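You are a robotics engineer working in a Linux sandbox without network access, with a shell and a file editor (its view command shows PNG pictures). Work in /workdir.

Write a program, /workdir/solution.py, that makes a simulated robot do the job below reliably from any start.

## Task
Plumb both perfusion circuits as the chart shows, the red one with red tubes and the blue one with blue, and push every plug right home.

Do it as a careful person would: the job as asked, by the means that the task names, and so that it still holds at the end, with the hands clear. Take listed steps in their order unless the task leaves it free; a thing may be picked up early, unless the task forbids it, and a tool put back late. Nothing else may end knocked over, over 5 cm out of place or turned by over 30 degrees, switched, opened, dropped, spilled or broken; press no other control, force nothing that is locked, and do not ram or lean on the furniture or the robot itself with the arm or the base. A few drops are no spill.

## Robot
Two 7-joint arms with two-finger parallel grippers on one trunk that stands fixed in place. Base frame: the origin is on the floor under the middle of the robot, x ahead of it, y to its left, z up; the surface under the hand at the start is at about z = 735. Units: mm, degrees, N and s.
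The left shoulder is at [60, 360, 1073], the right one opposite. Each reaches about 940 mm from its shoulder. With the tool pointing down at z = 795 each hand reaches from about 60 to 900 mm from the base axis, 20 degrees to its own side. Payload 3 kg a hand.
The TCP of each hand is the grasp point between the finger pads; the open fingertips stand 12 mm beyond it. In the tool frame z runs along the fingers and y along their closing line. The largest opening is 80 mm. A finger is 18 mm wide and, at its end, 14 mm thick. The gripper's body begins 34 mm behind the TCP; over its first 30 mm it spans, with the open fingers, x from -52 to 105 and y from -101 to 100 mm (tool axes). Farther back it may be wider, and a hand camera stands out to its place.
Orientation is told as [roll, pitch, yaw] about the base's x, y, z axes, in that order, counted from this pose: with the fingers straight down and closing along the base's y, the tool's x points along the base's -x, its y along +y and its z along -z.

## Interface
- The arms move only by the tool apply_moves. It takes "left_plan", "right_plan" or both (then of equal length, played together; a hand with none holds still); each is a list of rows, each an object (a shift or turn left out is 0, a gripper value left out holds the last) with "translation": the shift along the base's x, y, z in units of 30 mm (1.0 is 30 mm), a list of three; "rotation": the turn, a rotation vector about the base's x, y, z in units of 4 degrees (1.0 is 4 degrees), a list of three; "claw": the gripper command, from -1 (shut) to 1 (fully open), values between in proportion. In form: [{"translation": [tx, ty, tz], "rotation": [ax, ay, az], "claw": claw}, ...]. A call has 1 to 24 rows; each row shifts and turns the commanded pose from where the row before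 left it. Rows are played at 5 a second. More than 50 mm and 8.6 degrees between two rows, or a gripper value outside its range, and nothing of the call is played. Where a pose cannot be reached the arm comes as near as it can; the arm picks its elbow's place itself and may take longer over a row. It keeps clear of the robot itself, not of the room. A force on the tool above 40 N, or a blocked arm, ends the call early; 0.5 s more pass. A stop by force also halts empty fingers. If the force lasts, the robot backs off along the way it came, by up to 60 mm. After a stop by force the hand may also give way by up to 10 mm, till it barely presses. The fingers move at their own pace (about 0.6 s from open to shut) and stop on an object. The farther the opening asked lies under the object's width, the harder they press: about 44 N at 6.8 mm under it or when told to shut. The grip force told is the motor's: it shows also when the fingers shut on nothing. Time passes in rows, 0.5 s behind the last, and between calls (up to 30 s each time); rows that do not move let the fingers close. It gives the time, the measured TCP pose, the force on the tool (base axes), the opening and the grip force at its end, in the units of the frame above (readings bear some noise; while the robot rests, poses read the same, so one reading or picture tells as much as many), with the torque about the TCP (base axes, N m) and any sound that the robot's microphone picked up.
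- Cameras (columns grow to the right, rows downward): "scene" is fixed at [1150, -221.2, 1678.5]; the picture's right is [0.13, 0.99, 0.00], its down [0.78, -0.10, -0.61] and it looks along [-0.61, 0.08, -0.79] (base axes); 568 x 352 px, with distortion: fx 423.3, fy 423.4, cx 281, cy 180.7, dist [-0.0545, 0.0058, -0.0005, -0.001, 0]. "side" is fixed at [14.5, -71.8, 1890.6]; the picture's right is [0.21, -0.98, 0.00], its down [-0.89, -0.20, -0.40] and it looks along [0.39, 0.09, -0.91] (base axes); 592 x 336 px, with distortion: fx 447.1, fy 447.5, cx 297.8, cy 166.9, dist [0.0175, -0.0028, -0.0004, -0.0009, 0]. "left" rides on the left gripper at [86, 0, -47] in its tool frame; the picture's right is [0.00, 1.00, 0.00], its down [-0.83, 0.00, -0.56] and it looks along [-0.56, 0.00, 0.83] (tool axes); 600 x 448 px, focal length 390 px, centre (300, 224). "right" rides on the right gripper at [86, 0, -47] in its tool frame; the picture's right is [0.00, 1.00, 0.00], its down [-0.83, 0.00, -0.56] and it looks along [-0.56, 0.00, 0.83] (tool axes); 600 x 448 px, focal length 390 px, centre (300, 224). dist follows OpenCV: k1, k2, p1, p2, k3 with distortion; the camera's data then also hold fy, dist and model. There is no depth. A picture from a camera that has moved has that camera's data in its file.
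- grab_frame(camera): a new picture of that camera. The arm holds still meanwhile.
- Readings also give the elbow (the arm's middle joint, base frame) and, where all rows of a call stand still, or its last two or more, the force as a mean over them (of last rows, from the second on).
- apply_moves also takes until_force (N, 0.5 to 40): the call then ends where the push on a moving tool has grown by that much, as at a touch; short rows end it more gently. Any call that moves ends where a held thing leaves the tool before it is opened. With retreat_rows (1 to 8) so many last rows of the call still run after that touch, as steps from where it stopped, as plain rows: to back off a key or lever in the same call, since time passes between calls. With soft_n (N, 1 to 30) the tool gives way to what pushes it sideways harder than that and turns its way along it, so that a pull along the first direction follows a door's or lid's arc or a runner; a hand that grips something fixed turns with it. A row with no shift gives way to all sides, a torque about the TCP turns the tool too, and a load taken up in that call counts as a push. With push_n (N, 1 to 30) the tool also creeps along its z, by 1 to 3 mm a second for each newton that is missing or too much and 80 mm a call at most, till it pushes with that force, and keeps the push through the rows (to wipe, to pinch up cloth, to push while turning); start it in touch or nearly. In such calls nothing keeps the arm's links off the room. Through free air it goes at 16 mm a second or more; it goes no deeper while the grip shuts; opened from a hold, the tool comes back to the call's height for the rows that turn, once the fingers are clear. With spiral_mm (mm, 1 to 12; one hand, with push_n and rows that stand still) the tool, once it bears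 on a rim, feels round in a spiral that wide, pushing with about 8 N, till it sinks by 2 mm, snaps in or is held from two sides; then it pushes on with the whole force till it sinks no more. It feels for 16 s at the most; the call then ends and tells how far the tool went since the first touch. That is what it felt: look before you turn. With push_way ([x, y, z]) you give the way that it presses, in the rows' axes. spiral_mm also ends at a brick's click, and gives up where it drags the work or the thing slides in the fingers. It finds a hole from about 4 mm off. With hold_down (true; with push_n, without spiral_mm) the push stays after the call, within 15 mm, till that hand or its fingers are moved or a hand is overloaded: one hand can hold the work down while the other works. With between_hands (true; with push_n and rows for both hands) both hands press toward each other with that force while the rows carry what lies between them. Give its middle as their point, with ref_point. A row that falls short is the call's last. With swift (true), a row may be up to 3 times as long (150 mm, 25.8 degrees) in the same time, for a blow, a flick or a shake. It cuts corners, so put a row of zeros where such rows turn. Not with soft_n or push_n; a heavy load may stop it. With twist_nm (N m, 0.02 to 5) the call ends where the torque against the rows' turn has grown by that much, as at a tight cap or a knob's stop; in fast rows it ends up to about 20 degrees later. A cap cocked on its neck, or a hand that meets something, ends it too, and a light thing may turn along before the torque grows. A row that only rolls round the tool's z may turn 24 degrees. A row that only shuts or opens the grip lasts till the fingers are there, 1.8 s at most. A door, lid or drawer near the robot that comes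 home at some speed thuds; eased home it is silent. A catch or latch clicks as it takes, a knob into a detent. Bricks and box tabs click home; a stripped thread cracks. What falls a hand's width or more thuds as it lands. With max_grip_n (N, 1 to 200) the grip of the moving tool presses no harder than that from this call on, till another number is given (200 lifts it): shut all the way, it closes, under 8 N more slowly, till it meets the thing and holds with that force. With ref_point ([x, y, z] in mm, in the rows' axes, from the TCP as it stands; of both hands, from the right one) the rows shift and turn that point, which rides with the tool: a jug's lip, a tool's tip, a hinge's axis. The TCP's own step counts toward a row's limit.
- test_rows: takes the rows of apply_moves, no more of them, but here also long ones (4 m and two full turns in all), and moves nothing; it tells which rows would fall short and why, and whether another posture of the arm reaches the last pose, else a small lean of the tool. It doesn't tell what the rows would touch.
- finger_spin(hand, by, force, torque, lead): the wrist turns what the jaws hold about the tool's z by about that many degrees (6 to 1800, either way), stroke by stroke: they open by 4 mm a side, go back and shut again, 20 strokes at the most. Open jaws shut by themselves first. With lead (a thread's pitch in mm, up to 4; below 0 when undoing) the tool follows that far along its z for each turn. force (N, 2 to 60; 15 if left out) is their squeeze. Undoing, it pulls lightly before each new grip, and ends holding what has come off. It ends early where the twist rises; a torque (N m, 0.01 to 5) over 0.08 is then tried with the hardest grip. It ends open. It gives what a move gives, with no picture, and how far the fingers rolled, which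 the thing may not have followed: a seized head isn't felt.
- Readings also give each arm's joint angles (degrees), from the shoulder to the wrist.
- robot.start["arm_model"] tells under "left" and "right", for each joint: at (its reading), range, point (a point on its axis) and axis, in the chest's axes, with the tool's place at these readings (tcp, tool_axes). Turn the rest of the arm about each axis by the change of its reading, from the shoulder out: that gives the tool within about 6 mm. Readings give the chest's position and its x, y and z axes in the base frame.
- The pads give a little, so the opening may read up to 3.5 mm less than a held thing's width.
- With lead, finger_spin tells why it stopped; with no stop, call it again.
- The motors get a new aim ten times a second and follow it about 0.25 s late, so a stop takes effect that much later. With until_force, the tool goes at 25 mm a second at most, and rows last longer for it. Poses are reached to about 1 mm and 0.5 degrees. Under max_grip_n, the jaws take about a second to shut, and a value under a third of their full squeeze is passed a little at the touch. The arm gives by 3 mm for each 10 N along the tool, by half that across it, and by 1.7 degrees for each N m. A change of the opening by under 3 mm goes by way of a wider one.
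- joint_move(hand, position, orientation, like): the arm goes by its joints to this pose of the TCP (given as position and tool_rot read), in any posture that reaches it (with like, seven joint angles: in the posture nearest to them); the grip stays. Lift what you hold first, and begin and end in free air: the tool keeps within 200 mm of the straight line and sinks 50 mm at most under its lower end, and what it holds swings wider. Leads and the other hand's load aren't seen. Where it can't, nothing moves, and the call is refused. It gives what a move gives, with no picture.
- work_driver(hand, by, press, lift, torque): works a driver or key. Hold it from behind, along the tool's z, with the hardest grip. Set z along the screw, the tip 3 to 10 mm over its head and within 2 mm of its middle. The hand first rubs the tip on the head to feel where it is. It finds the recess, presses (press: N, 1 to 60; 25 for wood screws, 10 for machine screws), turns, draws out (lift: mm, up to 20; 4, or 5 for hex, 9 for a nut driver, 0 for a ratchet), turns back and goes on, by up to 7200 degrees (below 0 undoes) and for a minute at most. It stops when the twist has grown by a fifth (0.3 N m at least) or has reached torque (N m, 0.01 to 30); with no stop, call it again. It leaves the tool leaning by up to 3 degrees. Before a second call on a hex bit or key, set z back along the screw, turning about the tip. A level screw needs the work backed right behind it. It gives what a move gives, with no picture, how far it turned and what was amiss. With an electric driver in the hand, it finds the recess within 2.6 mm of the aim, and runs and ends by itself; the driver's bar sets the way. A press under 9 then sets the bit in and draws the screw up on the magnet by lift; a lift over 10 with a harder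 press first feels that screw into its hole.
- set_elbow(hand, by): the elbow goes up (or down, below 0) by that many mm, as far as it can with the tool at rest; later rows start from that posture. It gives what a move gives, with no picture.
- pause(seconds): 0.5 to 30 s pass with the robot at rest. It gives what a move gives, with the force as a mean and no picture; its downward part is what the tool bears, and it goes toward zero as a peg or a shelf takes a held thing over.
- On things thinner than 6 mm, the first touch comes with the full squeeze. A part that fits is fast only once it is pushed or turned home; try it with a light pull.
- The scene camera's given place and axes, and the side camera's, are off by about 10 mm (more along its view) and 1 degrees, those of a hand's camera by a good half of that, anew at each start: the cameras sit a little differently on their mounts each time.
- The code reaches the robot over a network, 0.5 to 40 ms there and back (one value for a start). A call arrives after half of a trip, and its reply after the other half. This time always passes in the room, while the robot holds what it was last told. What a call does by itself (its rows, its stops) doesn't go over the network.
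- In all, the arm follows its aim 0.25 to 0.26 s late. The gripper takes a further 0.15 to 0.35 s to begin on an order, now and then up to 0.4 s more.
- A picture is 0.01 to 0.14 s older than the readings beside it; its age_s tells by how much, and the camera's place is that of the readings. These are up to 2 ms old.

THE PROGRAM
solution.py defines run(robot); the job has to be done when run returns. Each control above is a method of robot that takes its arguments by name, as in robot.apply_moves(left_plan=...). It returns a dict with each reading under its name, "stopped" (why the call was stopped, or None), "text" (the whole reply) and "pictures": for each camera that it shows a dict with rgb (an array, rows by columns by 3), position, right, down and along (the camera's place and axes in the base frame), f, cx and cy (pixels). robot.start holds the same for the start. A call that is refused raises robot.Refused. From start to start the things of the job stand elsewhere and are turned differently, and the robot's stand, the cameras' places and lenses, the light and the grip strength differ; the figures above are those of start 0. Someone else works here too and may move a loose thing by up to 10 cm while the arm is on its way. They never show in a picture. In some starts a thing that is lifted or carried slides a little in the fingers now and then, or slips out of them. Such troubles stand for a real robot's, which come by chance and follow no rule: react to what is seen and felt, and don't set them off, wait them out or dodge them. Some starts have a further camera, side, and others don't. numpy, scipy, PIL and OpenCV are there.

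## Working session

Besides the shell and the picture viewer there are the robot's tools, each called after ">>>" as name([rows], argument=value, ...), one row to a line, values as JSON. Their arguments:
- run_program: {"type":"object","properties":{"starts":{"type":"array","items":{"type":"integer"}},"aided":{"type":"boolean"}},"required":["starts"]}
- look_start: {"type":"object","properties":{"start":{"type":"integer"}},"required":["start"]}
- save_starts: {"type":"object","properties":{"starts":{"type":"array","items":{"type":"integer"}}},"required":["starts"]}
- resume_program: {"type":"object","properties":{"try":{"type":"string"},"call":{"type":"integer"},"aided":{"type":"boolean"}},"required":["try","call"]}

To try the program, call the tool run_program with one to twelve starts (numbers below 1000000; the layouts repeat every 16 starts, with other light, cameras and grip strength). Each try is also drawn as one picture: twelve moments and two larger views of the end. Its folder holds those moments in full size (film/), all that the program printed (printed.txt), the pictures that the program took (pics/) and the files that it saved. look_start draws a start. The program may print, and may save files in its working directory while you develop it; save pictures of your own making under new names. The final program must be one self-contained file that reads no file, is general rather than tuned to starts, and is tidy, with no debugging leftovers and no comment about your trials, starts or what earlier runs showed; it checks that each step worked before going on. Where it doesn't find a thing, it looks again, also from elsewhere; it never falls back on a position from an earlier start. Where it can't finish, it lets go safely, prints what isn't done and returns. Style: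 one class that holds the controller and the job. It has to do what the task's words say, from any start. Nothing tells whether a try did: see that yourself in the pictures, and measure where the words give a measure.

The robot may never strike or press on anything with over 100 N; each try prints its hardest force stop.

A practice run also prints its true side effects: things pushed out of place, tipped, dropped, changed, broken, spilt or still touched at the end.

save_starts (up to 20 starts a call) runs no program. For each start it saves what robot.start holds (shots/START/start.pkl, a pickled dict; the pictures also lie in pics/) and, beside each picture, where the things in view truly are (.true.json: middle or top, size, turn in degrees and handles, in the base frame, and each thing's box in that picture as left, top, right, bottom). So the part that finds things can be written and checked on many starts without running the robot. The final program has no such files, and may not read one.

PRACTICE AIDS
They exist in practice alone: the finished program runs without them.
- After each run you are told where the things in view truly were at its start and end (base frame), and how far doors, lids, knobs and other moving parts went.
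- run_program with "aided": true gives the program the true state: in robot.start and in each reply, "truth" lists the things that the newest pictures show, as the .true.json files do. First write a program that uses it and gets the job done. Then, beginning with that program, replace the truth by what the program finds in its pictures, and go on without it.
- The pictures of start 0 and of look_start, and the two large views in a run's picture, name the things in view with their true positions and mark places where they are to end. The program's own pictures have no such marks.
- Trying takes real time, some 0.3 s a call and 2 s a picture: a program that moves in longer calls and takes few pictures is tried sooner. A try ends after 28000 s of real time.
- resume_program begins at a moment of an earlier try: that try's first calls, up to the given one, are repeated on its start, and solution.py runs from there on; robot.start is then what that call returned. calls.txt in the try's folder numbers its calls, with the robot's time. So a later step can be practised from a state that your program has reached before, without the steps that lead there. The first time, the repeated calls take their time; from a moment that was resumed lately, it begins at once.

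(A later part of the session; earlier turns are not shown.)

```bash
cd /workdir && sed -n 900,1323p solution.py
```

```text
        if not free.any() or self.clearance(path, 0).min() < 1:
            return None
        met = [other for other in self.in_sight if other is not plug
               and any(np.linalg.norm(other.centre - place) < 40 for place, _ in [start, *path])]
        return SimpleNamespace(pose=start, opening=0, stroke=stroke, end=path[-1],
                               cost=2 + lean / 5 + 22 * bool(met) + 1.5 * self.staleness(start))

    def plan_sweep(self, hand, plugs, limit):
        """The best way to push one of these plugs away from the rig's side at a cost under the limit, or None."""
        edge = self.turn[:, 0]
        pushes = [self.sweeping(hand, plug, along, lean, length, camera_side) for plug in plugs
                  if 190 < self.local(hand, plug.centre)[1] < 340 and abs(plug.axis @ edge) > 0.6
                  for along, (lean, length), camera_side in product((plug.axis, edge), SWEEPS, (1, -1))]
        options = [(push.cost + push.pose[0] @ edge / 50, (push,)) for push in pushes if push and push.cost < limit]
        return self.choose(options, lambda push: self.taking(hand, push, [push.end]))

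    def port_lays(self, hand, port):
        """The ways to lower a plug to this port, with their costs; those tried before cost more."""
        return [(i + 2.5 * self.lays_tried[hand, lay], (self.stance(hand, port, lay[0]), lay))
                for i, lay in enumerate(LAYS[port])]

    def table_lays(self, hand):
        """The ways to lay a tube down on a free lane of the table, with their costs."""
        lanes = np.array([self.local(hand, plug.centre)[1] for plug in self.loose[hand]])
        lays = []
        for v, (u, tail), tilt in product((380, 420, 460, 500), ((140, 0), (-140, 180)), (-30, 0)):
            stance, lay = (self.place(hand, (u, v, 13)), -self.heading(hand, tail), UP), (v, tail, tilt, 1)
            cost = abs(v - 420) / 40 + 4 * np.sum(np.abs(lanes - v) < 40) + 2.5 * self.lays_tried[hand, lay]
            lays.append((cost, (stance, lay, TABLE_DESCENT)))
        return lays

    def plan_lowering(self, hand, grip, lays):
        """The best of these ways to bring a tube's first plug down from aloft, or None."""
        def assess(stance, lay, stops=None):
            route = self.carrying(hand, stance, grip, [self.lowering(hand, stance, grip, lay, stops)])
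            arm = route and self.posture(hand, route.path[:1], route.path[1:], route.leaving)
            return arm and SimpleNamespace(**vars(arm), **vars(route), lay=lay)

        return self.choose(lays, assess)

    def plan_fetch(self, hand, grasps, lays):
        """The best of these grasps for lifting a loose tube and bringing it down in one of these ways, or None."""
        plan = self.plan_lift(hand, grasps)
        while plan and not self.plan_lowering(hand, self.grip_at(plan.grasp, plan.grasp.pose), lays):
            grasps = [grasp for grasp in grasps if grasp.slant != plan.grasp.slant]
            plan = self.plan_lift(hand, grasps)
        return plan

    def plan_arch(self, hand, port, anchor, grasps):
        """The best of these grasps from which the arm can bring a tube's second plug to its port, or None."""
        def assess(grasp, degrees):
            stance = self.stance(hand, port, degrees)
            grip = self.grip_at(grasp, grasp.pose)
            route = self.carrying(hand, stance, grip, self.arches(hand, anchor, stance, grip, grasp.pose))
            plan = route and self.taking(hand, grasp, route.path[:1], route.path[1:], route.leaving)
            return plan and SimpleNamespace(**vars(plan), **vars(route))

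        return self.choose([(grasp.cost + 1.5 * i, (grasp, degrees))
                            for grasp, (i, degrees) in product(grasps, enumerate(STANCES[port]))], assess)

    def plan_regrasp(self, hand, port, lays):
        """The best way to take the plug that stands in this port and, given lays, to draw its tube up; or None."""
        def assess(slant, stance, lay=None):
            mouth, way, side = stance
            plug = self.proud.get((hand, port), SimpleNamespace(centre=mouth - BODY_HALF * way, axis=way))
            grasp = self.grasp(plug, side, slant, 0)
            if grasp is None:
                return None
            grip = self.grip_at(grasp, grasp.pose)
            path = self.lowering(hand, stance, grip, lay)[::-1] if lay else [self.holding(grip, mouth, way, side)]
            plan = self.taking(hand, grasp, path[:1], path[1:]) or self.taking(hand, grasp, path[:1], path[1:], (), 0)
            return plan and SimpleNamespace(**vars(plan), stance=stance, path=path)

        ways = lays or [(i, (self.stance(hand, port, degrees),)) for i, degrees in enumerate(STANCES[port])]
        return self.choose([(cost + slant / 5, (slant, *way)) for (cost, way), slant in product(ways, (45, 70, 80))],
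                           assess)

    # ------------------------------------------------------------------ looking about

    def look(self, camera):
        time.sleep(0.3)
        return self.view(camera, self.act("grab_frame", camera=camera)["pictures"][camera])

    def look_from(self, hand, outlooks, count=None):
        """Pictures from the first few of these outlooks (place on the rig, distance, heading, tilt) in reach."""
        self.park(OTHER[hand])
        views = []
        for uvz, distance, heading, tilt in outlooks:
            turn = self.tool_axes(-UP, self.heading(hand, heading), tilt - CAMERA_TILT)
            pose = self.place(hand, uvz) - turn @ (distance * CAMERA_ALONG + CAMERA_AT), turn
            if len(views) != count and self.clearance([pose], 80, aloft=True)[0] > 0 and self.go(hand, pose):
                views.append(self.look(hand))
        return views

    def park(self, hand):
        rest = np.array([330, self.origin[1] + 400 * SIDE[hand], 1130]), TOOL_DOWN
        if np.linalg.norm(self.pose(hand)[0] - rest[0]) > 30 and not self.go(hand, rest):
            raise RuntimeError(f"the {hand} arm cannot make room")

    def survey(self):
        """Finds the rig and measures its ports and the hand cameras."""
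        for hand, side in SIDE.items():
            place, turn = self.pose(hand)
            self.follow(hand, [(place + 90 * UP, turn)])
            self.go(hand, (np.array([400.0, 340 * side - 40, 1130]), self.spin(np.eye(3)[0], -20 * side) @ TOOL_DOWN))
        overview = [self.look(camera) for camera in ("scene", *SIDE)]
        self.match_rig(overview)
        views = []
        for outlooks in RIG_OUTLOOKS:
            for hand in SIDE:
                views += self.look_from(hand, outlooks)
            if self.calibrate(views):
                return
            self.match_rig(overview + views)
        raise RuntimeError("the rig's ports were not found")

    def free_plugs(self, hand, views):
        """The plugs of this hand's colour in the pictures that are not seated."""
        seats = [mouth - BODY_HALF * way for mouth, way in (self.port(*key) for key in self.seated)]
        self.in_sight = [plug for plug in self.find_plugs(views, COLOUR[hand])
                         if plug.fit > 0.48 and all(np.linalg.norm(plug.centre - seat) > 15 for seat in seats)]
        return self.in_sight

    def tube_fit(self, hand, views, anchor, plug):
        """How much of a tube between the plug in that port and this plug shows in the pictures, from 0 to 1."""
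        root, way = self.tube_root(hand, anchor), self.port(hand, anchor)[1]
        collar = plug.tip - PLUG_LENGTH * plug.axis
        if np.linalg.norm(collar - root) > TUBE_LENGTH + 8:
            return 0.0
        t = np.linspace(0, 1, 36)[:, None]
        basis = [1, 5, 10, 10, 5, 1] * t ** np.arange(6) * (1 - t) ** np.arange(5, -1, -1)
        gaps = [cv2.distanceTransform((view.tint[COLOUR[hand]] < 0.35).astype(np.uint8), cv2.DIST_L2, 3)
                for view in views]
        leads = np.array([root, root - 44 * way, collar - 44 * plug.axis, collar])

        def trace(x):
            ends = np.tile(leads, (len(x), 1, 1))
            curves = basis @ np.concatenate([ends[:, :2], x.reshape(-1, 2, 3), ends[:, 2:]], 1)
            seen = np.array([self.in_frame(view, curves) for view in views])
            misses = np.array([self.sample(view, gap, curves) for view, gap in zip(views, gaps)])
            return curves, seen, misses

        def score(x):
            curves, seen, misses = trace(x)
            length = np.linalg.norm(np.diff(curves, axis=1), axis=2).sum(1)
            misfit = np.where(seen, np.sqrt(np.minimum(misses, 30) + 1), 1.5).mean((0, 2))
            return -misfit - abs(length - TUBE_LENGTH) / 80

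        start = (np.array([[2, 1], [1, 2]]) @ leads[1:3] / 3).ravel()
        tries = np.array([self.climb(score, start, [spread] * 6, 14) for spread in (15, 30, 50, 70)])
        _, seen, misses = trace(tries[np.argmax(score(tries))][None])
        return float(((seen & (misses < 2.5)).sum(0) >= np.maximum(seen.sum(0) * 0.6, 1)).mean())

    def look_at(self, hand, u, v, distance, bearings):
        return self.look_from(hand, [((u, v, 25), distance, *bearing) for bearing in bearings], 3)

    def find_tail(self, hand, anchor):
        """Yields, from ever more pictures, the free plug of the tube that is seated in that port, and the pictures."""
        port = np.array(PORTS[anchor][:2])
        landing, views = LANDINGS.get(anchor, port), []
        looks = ((landing, 290, BEARINGS, 0.9), ((landing + port) / 2, 360, BEARINGS[3:], 0.85))
        for area, distance, bearings, least_fit in looks:
            views += self.look_at(hand, *area, distance, bearings)
            plugs = [plug for plug in self.free_plugs(hand, views)
                     if all(np.linalg.norm(plug.tip - other.tip) > 5 for other in self.loose[hand])]
            fits = [self.tube_fit(hand, views, anchor, plug) for plug in plugs]
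            if plugs and max(fits) > least_fit:
                yield plugs[np.argmax(fits)], views

    def find_loose(self, hand):
        """Yields, for one area after another, the plugs of tubes that lie loose there and the pictures of them."""
        anchors = [port for link in LINKS for port, other in (link, link[::-1])
                   if (hand, port) in self.seated and (hand, other) not in self.seated]
        self.loose[hand] = []
        for area in [None] + SEARCH_AREAS:
            views = self.look_at(hand, *area, 320, BEARINGS) if area else self.look_from(hand, TABLE_OUTLOOKS)
            plugs = [plug for plug in self.free_plugs(hand, views) if self.rig_distance(plug.centre) < 30
                     and all(self.tube_fit(hand, views, anchor, plug) < 0.85 for anchor in anchors)]
            self.mark_covered(views, COLOUR[hand], plugs)
            self.loose[hand] += plugs
            yield plugs, views

    def inspect(self, hand):
        """Looks at every port of this hand's circuit and notes whether it is open or its plug is home or proud."""
        views = self.look_from(hand, INSPECTION_OUTLOOKS)
        for key in product([hand], PORTS):
            holes = [patch[2].max() for patch in (self.port_patch(view, key, 2) for view in views) if patch]
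            self.proud.pop(key, None)
            if holes and np.median(holes) > 0.35:
                self.seated.discard(key)
            elif plug := self.fit_seated(views, *key):
                self.seated.add(key)
                widest_gap = LEVEL_GAP if key[1].startswith("PUMP") else UPRIGHT_GAP
                if max(plug.gap - widest_gap, plug.error - 2.5) > 0.3 * self.pushed_home[key]:
                    self.proud[key] = plug

    # ------------------------------------------------------------------ handling plugs

    def lag(self, hand):
        return self.aim[hand][0] - self.pose(hand)[0]

    def approach(self, hand, plan):
        """Comes down to the last stop before a plug."""
        self.grasps_tried.append(plan.grasp.pose)
        self.set_claw(hand, plan.grasp.opening)
        if not self.travel(hand, plan.approach[0], plan.q):
            raise RuntimeError("there is no free way for the arm")
        self.move(hand, plan.approach[1:-1])

    def sweep(self, hand, plan):
        self.approach(hand, plan)
        place, turn = plan.grasp.pose
        self.follow(hand, [(place + self.lag(hand), turn)], step=3, until_force=6)
        self.follow(hand, [(self.aim[hand][0] + plan.grasp.stroke + UP, turn)], step=3, until_force=6)

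    def pick(self, hand, plan, views=None):
        """Takes the plug, after a close look if it is known from pictures; gives the grasp as made and the grip."""
        self.approach(hand, plan)
        grasp = plan.grasp
        if views:
            plug = self.fit_plug(views + [self.look(hand)], COLOUR[hand], grasp.plug.centre, grasp.plug.axis)
            if plug is None or plug.last_fit < 0.45 or np.linalg.norm(plug.tip - grasp.plug.tip) > 7:
                raise RuntimeError("the plug is not where it was seen")
            grasp = self.grasp(plug, grasp.side, grasp.slant, grasp.skew) or grasp
        place, turn = grasp.pose[0] + self.lag(hand), grasp.pose[1]
        self.move(hand, [(place - 22 * turn[:, 2], turn)])
        if self.follow(hand, [(place, turn)], step=2.5, until_force=8) > 4.5:
            raise RuntimeError("something is in the fingers' way")
        self.trail = []
        if not 10 < self.set_claw(hand, 0) < 13.5:
            raise RuntimeError("the fingers did not close on one plug")
        grasp.pose = self.pose(hand)
        return grasp, self.grip_at(grasp, grasp.pose)

    def fetch(self, hand, plan, views):
        """Lifts a loose tube by a plug; gives the grip."""
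        grasp, grip = self.pick(hand, plan, views)
        self.carry(hand, [(None, pose) for pose in self.lifting(grasp, plan.pitch)], slack=40)
        return grip

    def lower(self, hand, grip, lays):
        """Brings the tube that hangs from the hand down in one of these ways; gives the stance that it comes to."""
        for _ in range(3):
            route = self.plan_lowering(hand, grip, lays)
            if route and self.travel(hand, route.path[0], route.q):
                self.lays_tried[hand, route.lay] += 1
                self.carry(hand, route.waypoints)
                return route.stance
        raise RuntimeError("there is no free way to bring the tube down")

    def insert(self, hand, port, stance, grip):
        """Feels the held plug into its port and pushes it till it snaps home."""
        mouth, way, side = stance
        for offset in (0, 0, 4, -4):
            place, turn = self.holding(grip, mouth - 2.5 * way + offset * side, way, side)
            self.follow(hand, [(place + self.lag(hand), turn)], step=2.5, until_force=8)
            snaps = self.heard.count("snap")
            self.act("apply_moves", **{hand + "_plan": [{}] * 3}, push_n=14, push_way=way.tolist(), spiral_mm=4)
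            place, turn = self.aim[hand] = self.pose(hand)
            if self.heard.count("snap") > snaps:
                self.seated.add((hand, port))
                self.trail, self.grasps_tried, self.shunned = [], [], []
                return
            self.move(hand, [(place - HOVER * way, turn)])
            if not self.holds(hand):
                break
        raise RuntimeError("the plug did not go in")

    def put_back(self, hand):
        """Takes a plug that is still held back along the way that it came."""
        for q, pose in self.trail[::-1]:
            if self.holds(hand) and (q is None or not self.swing(hand, q, pose)):
                self.follow(hand, [pose], 18, until_force=10)

    def let_go(self, hand):
        """Opens the fingers and withdraws by the way that the arm can best follow."""
        width = self.reading[hand + "_grip_width"]
        self.set_claw(hand, min(width + 12, 80) if self.reading[hand + "_grasp_force"] > 5 else max(width, OPENING))
        paths = [self.exit_path(hand, self.pose(hand), righting) for righting in (35, 0)]
        self.follow(hand, max((self.reachable(hand, path) for path in paths),
                              key=lambda steps: min(steps[-1][0][2] - paths[0][-1][0][2], -1)))

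    # ------------------------------------------------------------------ the job

    def seat_first(self, hand, port):
        """Seats a loose tube's plug in this port, or shifts a tube that lies badly; False if none can be taken.

        Uncovered tubes go first, and of these one that lies where the free end is to come down.
        """
        for plugs, views in self.find_loose(hand):
            on_top = [plug for plug in plugs if not plug.covered]
            in_the_way = [plug for plug in on_top if len(plugs) > 2
                          and np.linalg.norm(self.local(hand, plug.centre)[:2] - LANDINGS[port]) < 65]
            rounds = [(in_the_way, COST_LIMITS[0]), *product([on_top], COST_LIMITS[:2]), *product([plugs], COST_LIMITS)]
            if any(self.handle_loose(hand, port, group, views, limit) for group, limit in rounds):
                return True
        return False

    def handle_loose(self, hand, port, plugs, views, limit):
        """Seats one of these plugs, else lays it elsewhere, else pushes it aside; False if each costs too much.

        A covered tube may drag the one on top along, so it is never brought over the rig.
        """
        grasps = [grasp for grasp in self.grasps(plugs, views, SLANTS + STEEP_SLANTS) if grasp.cost < limit]
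        fit_for_port = [grasp for grasp in grasps if grasp.slant in SLANTS and not grasp.plug.covered]
        to_port, to_table = self.port_lays(hand, port), self.table_lays(hand)
        if plan := self.plan_fetch(hand, fit_for_port, to_port):
            grip = self.fetch(hand, plan, views)
            self.insert(hand, port, self.lower(hand, grip, to_port), grip)
        elif plan := self.plan_fetch(hand, grasps, to_table):
            self.lower(hand, self.fetch(hand, plan, views), to_table)
        elif plan := self.plan_sweep(hand, plugs, limit):
            self.sweep(hand, plan)
        return bool(plan)

    def plan_second(self, hand, port, anchor):
        """Looks for the free end of the tube in the anchor port; gives a plan to seat it and the pictures, or None."""
        for plug, views in self.find_tail(hand, anchor):
            if plan := self.plan_arch(hand, port, anchor, self.grasps([plug], views, SLANTS)):
                return plan, views
        return None

    def seat_second(self, hand, port, plan, views):
        _, grip = self.pick(hand, plan, views)
        self.carry(hand, [(None, plan.path[0]), *plan.waypoints])
        self.insert(hand, port, plan.stance, grip)

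    def regrasp(self, hand, port, lays=None):
        """Takes the plug that stands in this port; gives the plan and the grip."""
        self.seated.discard((hand, port))
        try:
            self.park(OTHER[hand])
            plan = self.plan_regrasp(hand, port, lays)
            if plan is None:
                raise RuntimeError("the plug in the port is out of reach")
            return plan, self.pick(hand, plan)[1]
        except RuntimeError:
            self.seated.add((hand, port))
            raise

    def unplug(self, hand, port):
        """Draws a tube's first plug out again and lays the tube on the table, to begin anew."""
        plan, grip = self.regrasp(hand, port, self.port_lays(hand, port))
        self.carry(hand, [(None, plan.path[0]), *plan.waypoints])
        self.lower(hand, grip, self.table_lays(hand))

    def check_tail(self, hand, port, anchor):
        """Begins a tube anew if its free end lies badly, while nothing is yet in the way of doing so."""
        self.let_go(hand)
        if not self.plan_second(hand, port, anchor):
            self.unplug(hand, anchor)

    def push_home(self, hand, port):
        plan, grip = self.regrasp(hand, port)
        del self.proud[hand, port]
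        self.pushed_home[hand, port] += 1
        self.insert(hand, port, plan.stance, grip)

    def attempt(self, hand, port, other, number):
        """Does the next thing that this port needs, and lets go; False if there is nothing left to try."""
        try:
            if (hand, port) in self.proud:
                self.push_home(hand, port)
            elif (hand, other) not in self.seated:
                if port not in LAYS or not self.seat_first(hand, port):
                    return port in LAYS and number == 1
                if port == "PUMP OUT" and (hand, port) in self.seated:
                    self.check_tail(hand, other, port)
            elif len(self.grasps_tried) < 3 and (found := self.plan_second(hand, port, other)):
                self.seat_second(hand, port, *found)
            elif other in LAYS:
                self.unplug(hand, other)
        except RuntimeError as setback:
            print(f"{COLOUR[hand]} {port}: {setback}")
            with suppress(RuntimeError):
                self.put_back(hand)
        finally:
            self.let_go(hand)
        return True

    def open_steps(self):
        """The ports still to do, in their order, each with its hand and the port at the other end of its tube.

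        Both pump outlets come before the traps, whose plugs would be in the way; a hand does one tube at a time.
        """
        steps = []
        for link in LINKS:
            ends = (link, link[::-1])
            if link[0] == "PUMP OUT":
                steps += [(hand, *end) for end in ends for hand in SIDE]
            else:
                steps += [(hand, *end) for hand in SIDE for end in ends]
        steps = [step for step in steps if step[:2] not in self.seated or step[:2] in self.proud]
        begun = {step for step in steps if (step[0], step[2]) in self.seated or step[:2] in self.proud}
        return sorted(steps, key=lambda step: step not in begun and step[0] in {hand for hand, _, _ in begun})

    def work(self):
        """Attempts the first open step till none is left; inspects the rig at the end and when a plug pops out."""
        attempts = Counter()
        while steps := [step for step in self.open_steps() if attempts[step] < ATTEMPTS]:
            attempts[steps[0]] += 1
            if not self.attempt(*steps[0], attempts[steps[0]]):
                attempts[steps[0]] = ATTEMPTS
            if "pop" in self.heard or all(attempts[step] >= ATTEMPTS for step in self.open_steps()):
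                self.heard.clear()
                for hand in SIDE:
                    with suppress(RuntimeError):
                        self.inspect(hand)

    def plumb(self):
        try:
            self.survey()
            self.work()
        except RuntimeError as reason:
            print(f"Stopped: {reason}")
        for hand in SIDE:
            with suppress(RuntimeError):
                self.park(hand)
        undone = [f"{COLOUR[hand]} {port}" for hand, port, _ in self.open_steps()]
        print("Not done: " + ", ".join(undone) if undone else "Both circuits are plumbed and every plug is home.")


def run(robot):
    Plumber(robot).plumb()
```

>>> run_program(starts=[132,133,134,135,136])

```text
start 132: the program ran to its end; ended at 1073 s after 611 calls; force stops 0; side effects: none; picture: runs/032_start132/film.png
truly, at the start (base frame, mm): red tube middle [645.0, 203.0, 739.0]; red plug middle [519.0, 241.0, 741.0], turned -107.0 degrees; red plug middle [770.0, 165.0, 741.0], turned -107.0 degrees; red tube middle [518.0, 185.0, 741.0]; red plug middle [388.0, 198.0, 741.0], turned -94.0 degrees; red plug middle [646.0, 160.0, 752.0], turned -104.0 degrees; red tube middle [668.0, 255.0, 739.0]; red plug middle [539.0, 281.0, 741.0], turned -101.0 degrees; red plug middle [796.0, 229.0, 741.0], turned -101.0 degrees; red tube middle [531.0, 365.0, 739.0]; red plug middle [402.0, 346.0, 741.0], turned -82.0 degrees; red plug middle [661.0, 384.0, 741.0], turned -82.0 degrees; blue tube middle [565.0, -318.0, 739.0]; blue plug middle [434.0, -304.0, 741.0], turned -96.0 degrees; blue plug middle [695.0, -331.0, 741.0], turned -96.0 degrees; blue tube middle [555.0, -359.0, 739.0]
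truly, at the end (base frame, mm): red tube middle [507.0, 108.0, 873.0]; red plug middle [555.0, 135.0, 830.0], turned -179.0 degrees; red plug middle [460.0, 96.0, 784.0], turned 123.0 degrees; red tube middle [574.0, -23.0, 799.0]; red plug middle [653.0, -9.0, 785.0], turned 91.0 degrees; red plug middle [545.0, -20.0, 792.0], turned 90.0 degrees; red tube middle [515.0, 8.0, 826.0]; red plug middle [460.0, 40.0, 784.0], turned -44.0 degrees; red plug middle [545.0, 24.0, 792.0], turned 80.0 degrees; red tube middle [635.0, 87.0, 837.0]; red plug middle [653.0, 39.0, 785.0], turned 90.0 degrees; red plug middle [685.0, 136.0, 830.0], turned 6.0 degrees; blue tube middle [580.0, -62.0, 798.0]; blue plug middle [653.0, -91.0, 785.0], turned 90.0 degrees; blue plug middle [545.0, -80.0, 792.0], turned 95.0 degrees; blue tube middle [632.0, -187.0, 837.0]
Both circuits are plumbed and every plug is home.

start 133: the program ran to its end; ended at 1044 s after 596 calls; force stops 0; side effects: none; picture: runs/032_start133/film.png
truly, at the start (base frame, mm): red tube middle [501.0, 175.0, 739.0]; red plug middle [370.0, 188.0, 741.0], turned -96.0 degrees; red plug middle [631.0, 161.0, 741.0], turned -96.0 degrees; red tube middle [578.0, 269.0, 743.0]; red plug middle [472.0, 193.0, 741.0], turned -55.0 degrees; red plug middle [684.0, 346.0, 755.0], turned -54.0 degrees; red tube middle [616.0, 258.0, 739.0]; red plug middle [491.0, 300.0, 741.0], turned -108.0 degrees; red plug middle [741.0, 219.0, 741.0], turned -106.0 degrees; red tube middle [515.0, 362.0, 739.0]; red plug middle [397.0, 305.0, 741.0], turned -64.0 degrees; red plug middle [632.0, 420.0, 741.0], turned -64.0 degrees; blue tube middle [560.0, -415.0, 739.0]; blue plug middle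 [434.0, -381.0, 741.0], turned -105.0 degrees; blue plug middle [687.0, -449.0, 741.0], turned -105.0 degrees; blue tube middle [608.0, -455.0, 739.0]
truly, at the end (base frame, mm): red tube middle [586.0, 37.0, 835.0]; red plug middle [635.0, 85.0, 830.0], turned -152.0 degrees; red plug middle [603.0, -11.0, 785.0], turned -90.0 degrees; red tube middle [467.0, -38.0, 838.0]; red plug middle [410.0, -10.0, 784.0], turned -27.0 degrees; red plug middle [495.0, -26.0, 792.0], turned 80.0 degrees; red tube middle [459.0, 58.0, 873.0]; red plug middle [410.0, 46.0, 784.0], turned -59.0 degrees; red plug middle [505.0, 85.0, 830.0], turned -3.0 degrees; red tube middle [524.0, -74.0, 795.0]; red plug middle [603.0, -59.0, 785.0], turned 90.0 degrees; red plug middle [495.0, -70.0, 792.0], turned 90.0 degrees; blue tube middle [467.0, -160.0, 836.0]; blue plug middle [410.0, -190.0, 784.0], turned -151.0 degrees; blue plug middle [495.0, -174.0, 792.0], turned 95.0 degrees; blue tube middle [458.0, -257.0, 873.0]
Both circuits are plumbed and every plug is home.

start 134: the program ran to its end; ended at 1273 s after 722 calls; force stops 0; side effects: none; picture: runs/032_start134/film.png
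truly, at the start (base frame, mm): red tube middle [429.0, 121.0, 739.0]; red plug middle [298.0, 125.0, 741.0], turned -92.0 degrees; red plug middle [560.0, 117.0, 741.0], turned -92.0 degrees; red tube middle [452.0, 170.0, 739.0]; red plug middle [321.0, 165.0, 741.0], turned -88.0 degrees; red plug middle [583.0, 176.0, 741.0], turned -88.0 degrees; red tube middle [552.0, 227.0, 739.0]; red plug middle [422.0, 244.0, 741.0], turned -98.0 degrees; red plug middle [682.0, 209.0, 741.0], turned -98.0 degrees; red tube middle [508.0, 300.0, 739.0]; red plug middle [391.0, 359.0, 741.0], turned -117.0 degrees; red plug middle [625.0, 241.0, 741.0], turned -117.0 degrees; blue tube middle [461.0, -402.0, 739.0]; blue plug middle [330.0, -407.0, 741.0], turned -88.0 degrees; blue plug middle [592.0, -397.0, 741.0], turned -88.0 degrees; blue tube middle [521.0, -475.0, 739.0]
truly, at the end (base frame, mm): red tube middle [474.0, -122.0, 796.0]; red plug middle [553.0, -109.0, 785.0], turned 90.0 degrees; red plug middle [445.0, -120.0, 792.0], turned 90.0 degrees; red tube middle [537.0, -14.0, 836.0]; red plug middle [585.0, 35.0, 830.0], turned -156.0 degrees; red plug middle [553.0, -61.0, 785.0], turned -90.0 degrees; red tube middle [418.0, -87.0, 838.0]; red plug middle [360.0, -60.0, 784.0], turned -31.0 degrees; red plug middle [445.0, -76.0, 792.0], turned 87.0 degrees; red tube middle [407.0, 8.0, 873.0]; red plug middle [455.0, 35.0, 830.0], turned -179.0 degrees; red plug middle [360.0, -4.0, 784.0], turned 125.0 degrees; blue tube middle [416.0, -301.0, 868.0]; blue plug middle [455.0, -335.0, 830.0], turned -76.0 degrees; blue plug middle [360.0, -296.0, 784.0], turned 55.0 degrees; blue tube middle [425.0, -216.0, 827.0]
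blue CHIP OUT: the plug in the port is out of reach
blue CHIP OUT: the plug in the port is out of reach
blue CHIP OUT: the plug in the port is out of reach
blue CHIP OUT: the hand did not get where it was sent
blue CHIP OUT: the hand did not get where it was sent
Both circuits are plumbed and every plug is home.

start 135: the program ran to its end; ended at 1075 s after 608 calls; force stops 0; side effects: none; picture: runs/032_start135/film.png
truly, at the start (base frame, mm): red tube middle [625.0, 202.0, 739.0]; red plug middle [494.0, 194.0, 741.0], turned -87.0 degrees; red plug middle [755.0, 209.0, 741.0], turned -87.0 degrees; red tube middle [580.0, 258.0, 739.0]; red plug middle [449.0, 251.0, 741.0], turned -88.0 degrees; red plug middle [711.0, 265.0, 741.0], turned -88.0 degrees; red tube middle [502.0, 255.0, 741.0]; red plug middle [374.0, 275.0, 741.0], turned -92.0 degrees; red plug middle [617.0, 198.0, 745.0], turned -127.0 degrees; red tube middle [500.0, 355.0, 739.0]; red plug middle [377.0, 401.0, 741.0], turned -111.0 degrees; red plug middle [623.0, 309.0, 741.0], turned -111.0 degrees; blue tube middle [627.0, -366.0, 739.0]; blue plug middle [497.0, -383.0, 741.0], turned -83.0 degrees; blue plug middle [757.0, -349.0, 741.0], turned -83.0 degrees; blue tube middle [596.0, -447.0, 739.0]
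truly, at the end (base frame, mm): red tube middle [467.0, -38.0, 838.0]; red plug middle [410.0, -10.0, 784.0], turned -45.0 degrees; red plug middle [495.0, -26.0, 792.0], turned 85.0 degrees; red tube middle [525.0, -75.0, 795.0]; red plug middle [603.0, -59.0, 785.0], turned 90.0 degrees; red plug middle [495.0, -70.0, 792.0], turned 90.0 degrees; red tube middle [584.0, 37.0, 836.0]; red plug middle [635.0, 85.0, 830.0], turned -169.0 degrees; red plug middle [603.0, -11.0, 785.0], turned -90.0 degrees; red tube middle [457.0, 58.0, 873.0]; red plug middle [505.0, 85.0, 830.0], turned 180.0 degrees; red plug middle [410.0, 46.0, 784.0], turned 124.0 degrees; blue tube middle [460.0, -257.0, 873.0]; blue plug middle [410.0, -246.0, 784.0], turned -114.0 degrees; blue plug middle [505.0, -285.0, 830.0], turned 178.0 degrees; blue tube middle [465.0, -160.0, 838.0]
Both circuits are plumbed and every plug is home.

start 136: the program ran to its end; ended at 1050 s after 589 calls; force stops 0; side effects: none; picture: runs/032_start136/film.png
truly, at the start (base frame, mm): red tube middle [603.0, 268.0, 739.0]; red plug middle [478.0, 307.0, 741.0], turned -108.0 degrees; red plug middle [728.0, 229.0, 741.0], turned -107.0 degrees; red tube middle [538.0, 241.0, 739.0]; red plug middle [409.0, 262.0, 741.0], turned -105.0 degrees; red plug middle [668.0, 233.0, 741.0], turned -93.0 degrees; red tube middle [582.0, 306.0, 739.0]; red plug middle [456.0, 271.0, 741.0], turned -74.0 degrees; red plug middle [710.0, 336.0, 741.0], turned -79.0 degrees; red tube middle [537.0, 352.0, 739.0]; red plug middle [407.0, 335.0, 741.0], turned -83.0 degrees; red plug middle [667.0, 369.0, 741.0], turned -83.0 degrees; blue tube middle [668.0, -332.0, 739.0];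 blue plug middle [540.0, -304.0, 741.0], turned -102.0 degrees; blue plug middle [796.0, -359.0, 741.0], turned -102.0 degrees; blue tube middle [543.0, -365.0, 739.0]
truly, at the end (base frame, mm): red tube middle [518.0, 12.0, 837.0]; red plug middle [545.0, 24.0, 792.0], turned -94.0 degrees; red plug middle [460.0, 40.0, 784.0], turned 150.0 degrees; red tube middle [575.0, -25.0, 792.0]; red plug middle [653.0, -9.0, 785.0], turned 90.0 degrees; red plug middle [545.0, -20.0, 792.0], turned 91.0 degrees; red tube middle [508.0, 107.0, 873.0]; red plug middle [460.0, 96.0, 784.0], turned -56.0 degrees; red plug middle [555.0, 135.0, 830.0], turned 1.0 degrees; red tube middle [635.0, 87.0, 836.0]; red plug middle [653.0, 39.0, 785.0], turned 90.0 degrees; red plug middle [685.0, 135.0, 830.0], turned 6.0 degrees; blue tube middle [573.0, -74.0, 793.0]; blue plug middle [653.0, -91.0, 785.0], turned 90.0 degrees; blue plug middle [545.0, -80.0, 792.0], turned 91.0 degrees; blue tube middle [509.0, -209.0, 873.0]
Both circuits are plumbed and every plug is home.
```

```bash
cd /workdir && ls runs/032_start134 runs/032_start134/pics | head -150 && tail -130 runs/032_start134/calls.txt | cut -c1-260
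```

```text
runs/032_start134:
calls.txt
film
film.png
pics
printed.txt
solution.py

runs/032_start134/pics:
000_left.json
000_left.png
000_right.json
000_right.png
000_scene.json
000_scene.png
000_side.json
000_side.png
006_scene.json
006_scene.png
007_left.json
007_left.png
008_right.json
008_right.png
012_left.json
012_left.png
014_left.json
014_left.png
017_left.json
017_left.png
019_left.json
019_left.png
023_right.json
023_right.png
027_right.json
027_right.png
029_right.json
029_right.png
032_right.json
032_right.png
037_left.json
037_left.png
039_left.json
039_left.png
042_left.json
042_left.png
049_left.json
049_left.png
076_left.json
076_left.png
079_left.json
079_left.png
082_left.json
082_left.png
087_left.json
087_left.png
115_right.json
115_right.png
117_right.json
117_right.png
119_right.json
119_right.png
124_right.json
124_right.png
150_right.json
150_right.png
152_right.json
152_right.png
154_right.json
154_right.png
159_right.json
159_right.png
186_left.json
186_left.png
188_left.json
188_left.png
190_left.json
190_left.png
195_left.json
195_left.png
217_left.json
217_left.png
219_left.json
219_left.png
221_left.json
221_left.png
227_right.json
227_right.png
229_right.json
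229_right.png
232_right.json
232_right.png
236_right.json
236_right.png
259_right.json
259_right.png
263_right.json
263_right.png
265_right.json
265_right.png
271_left.json
271_left.png
274_left.json
274_left.png
277_left.json
277_left.png
282_left.json
282_left.png
307_right.json
307_right.png
309_right.json
309_right.png
311_right.json
311_right.png
316_right.json
316_right.png
340_left.json
340_left.png
342_left.json
342_left.png
344_left.json
344_left.png
350_left.json
350_left.png
374_left.json
374_left.png
376_left.json
376_left.png
378_left.json
378_left.png
382_left.json
382_left.png
409_right.json
409_right.png
411_right.json
411_right.png
413_right.json
413_right.png
417_right.json
417_right.png
440_right.json
440_right.png
443_right.json
443_right.png
447_right.json
447_right.png
450_right.json
450_right.png
452_right.json
452_right.png
454_right.json
591 1055.6 s joint_move
592 1056.3 s joint_move
593 1057.1 s joint_move
594 1058.6 s apply_moves
595 1062.6 s apply_moves
596 1064.2 s apply_moves
597 1067.2 s apply_moves
598 1069.3 s joint_move
599 1071.4 s joint_move
600 1073.8 s joint_move
601 1074.1 s grab_frame
602 1076.2 s joint_move
603 1076.5 s grab_frame
604 1080.9 s joint_move
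605 1081.2 s grab_frame
606 1083.1 s joint_move
607 1083.4 s grab_frame
608 1085.1 s joint_move
609 1085.4 s grab_frame
610 1089.4 s joint_move
611 1089.7 s grab_frame
612 1091.5 s joint_move
613 1091.8 s grab_frame
614 1094.4 s joint_move
615 1094.7 s grab_frame
616 1097.0 s joint_move
617 1097.3 s grab_frame
618 1098.6 s joint_move
619 1098.9 s grab_frame
620 1103.0 s joint_move
621 1105.4 s joint_move
622 1105.7 s grab_frame
623 1107.7 s joint_move
624 1109.5 s joint_move
625 1109.8 s grab_frame
626 1113.2 s joint_move
627 1113.5 s grab_frame
628 1116.1 s joint_move
629 1116.4 s grab_frame
630 1118.5 s joint_move
631 1118.8 s grab_frame
632 1122.5 s joint_move
633 1122.8 s grab_frame
634 1126.0 s joint_move
635 1126.3 s grab_frame
636 1128.4 s joint_move
637 1128.7 s grab_frame
638 1130.4 s joint_move
639 1130.7 s grab_frame
640 1132.4 s joint_move
641 1132.7 s grab_frame
642 1135.0 s apply_moves
643 1137.5 s apply_moves
644 1139.1 s apply_moves
645 1141.5 s apply_moves
646 1143.1 s apply_moves
647 1145.4 s apply_moves
648 1147.1 s apply_moves
649 1149.2 s joint_move
650 1151.3 s joint_move
651 1153.7 s apply_moves
652 1154.4 s apply_moves
653 1155.1 s apply_moves
654 1156.7 s apply_moves
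655 1159.5 s joint_move
656 1160.9 s joint_move
657 1163.0 s apply_moves
658 1163.7 s apply_moves
659 1164.5 s apply_moves
660 1165.8 s apply_moves
661 1170.1 s joint_move
662 1172.9 s joint_move
663 1175.6 s joint_move
664 1177.5 s joint_move
665 1179.9 s joint_move
666 1182.0 s joint_move
667 1184.9 s apply_moves
668 1186.0 s apply_moves
669 1188.5 s apply_moves
670 1189.6 s apply_moves
671 1191.1 s apply_moves
672 1195.1 s apply_moves
673 1196.2 s apply_moves
674 1200.2 s apply_moves
675 1203.7 s joint_move
676 1206.2 s joint_move
677 1208.5 s joint_move
678 1210.9 s joint_move
679 1211.2 s grab_frame
680 1213.3 s joint_move
681 1213.6 s grab_frame
682 1218.1 s joint_move
683 1218.4 s grab_frame
684 1220.2 s joint_move
685 1220.5 s grab_frame
686 1222.2 s joint_move
687 1222.5 s grab_frame
688 1226.5 s joint_move
689 1226.8 s grab_frame
690 1228.6 s joint_move
691 1228.9 s grab_frame
692 1231.5 s joint_move
693 1231.8 s grab_frame
694 1234.2 s joint_move
695 1234.5 s grab_frame
696 1236.0 s joint_move
697 1236.3 s grab_frame
698 1240.3 s joint_move
699 1242.7 s joint_move
700 1243.0 s grab_frame
701 1246.0 s joint_move
702 1246.4 s grab_frame
703 1248.4 s joint_move
704 1250.4 s joint_move
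705 1250.7 s grab_frame
706 1253.3 s joint_move
707 1253.6 s grab_frame
708 1255.8 s joint_move
709 1256.1 s grab_frame
710 1259.8 s joint_move
711 1260.2 s grab_frame
712 1263.3 s joint_move
713 1263.6 s grab_frame
714 1265.6 s joint_move
715 1265.9 s grab_frame
716 1267.6 s joint_move
717 1267.9 s grab_frame
718 1269.4 s joint_move
719 1269.7 s grab_frame
720 1273.5 s joint_move
```

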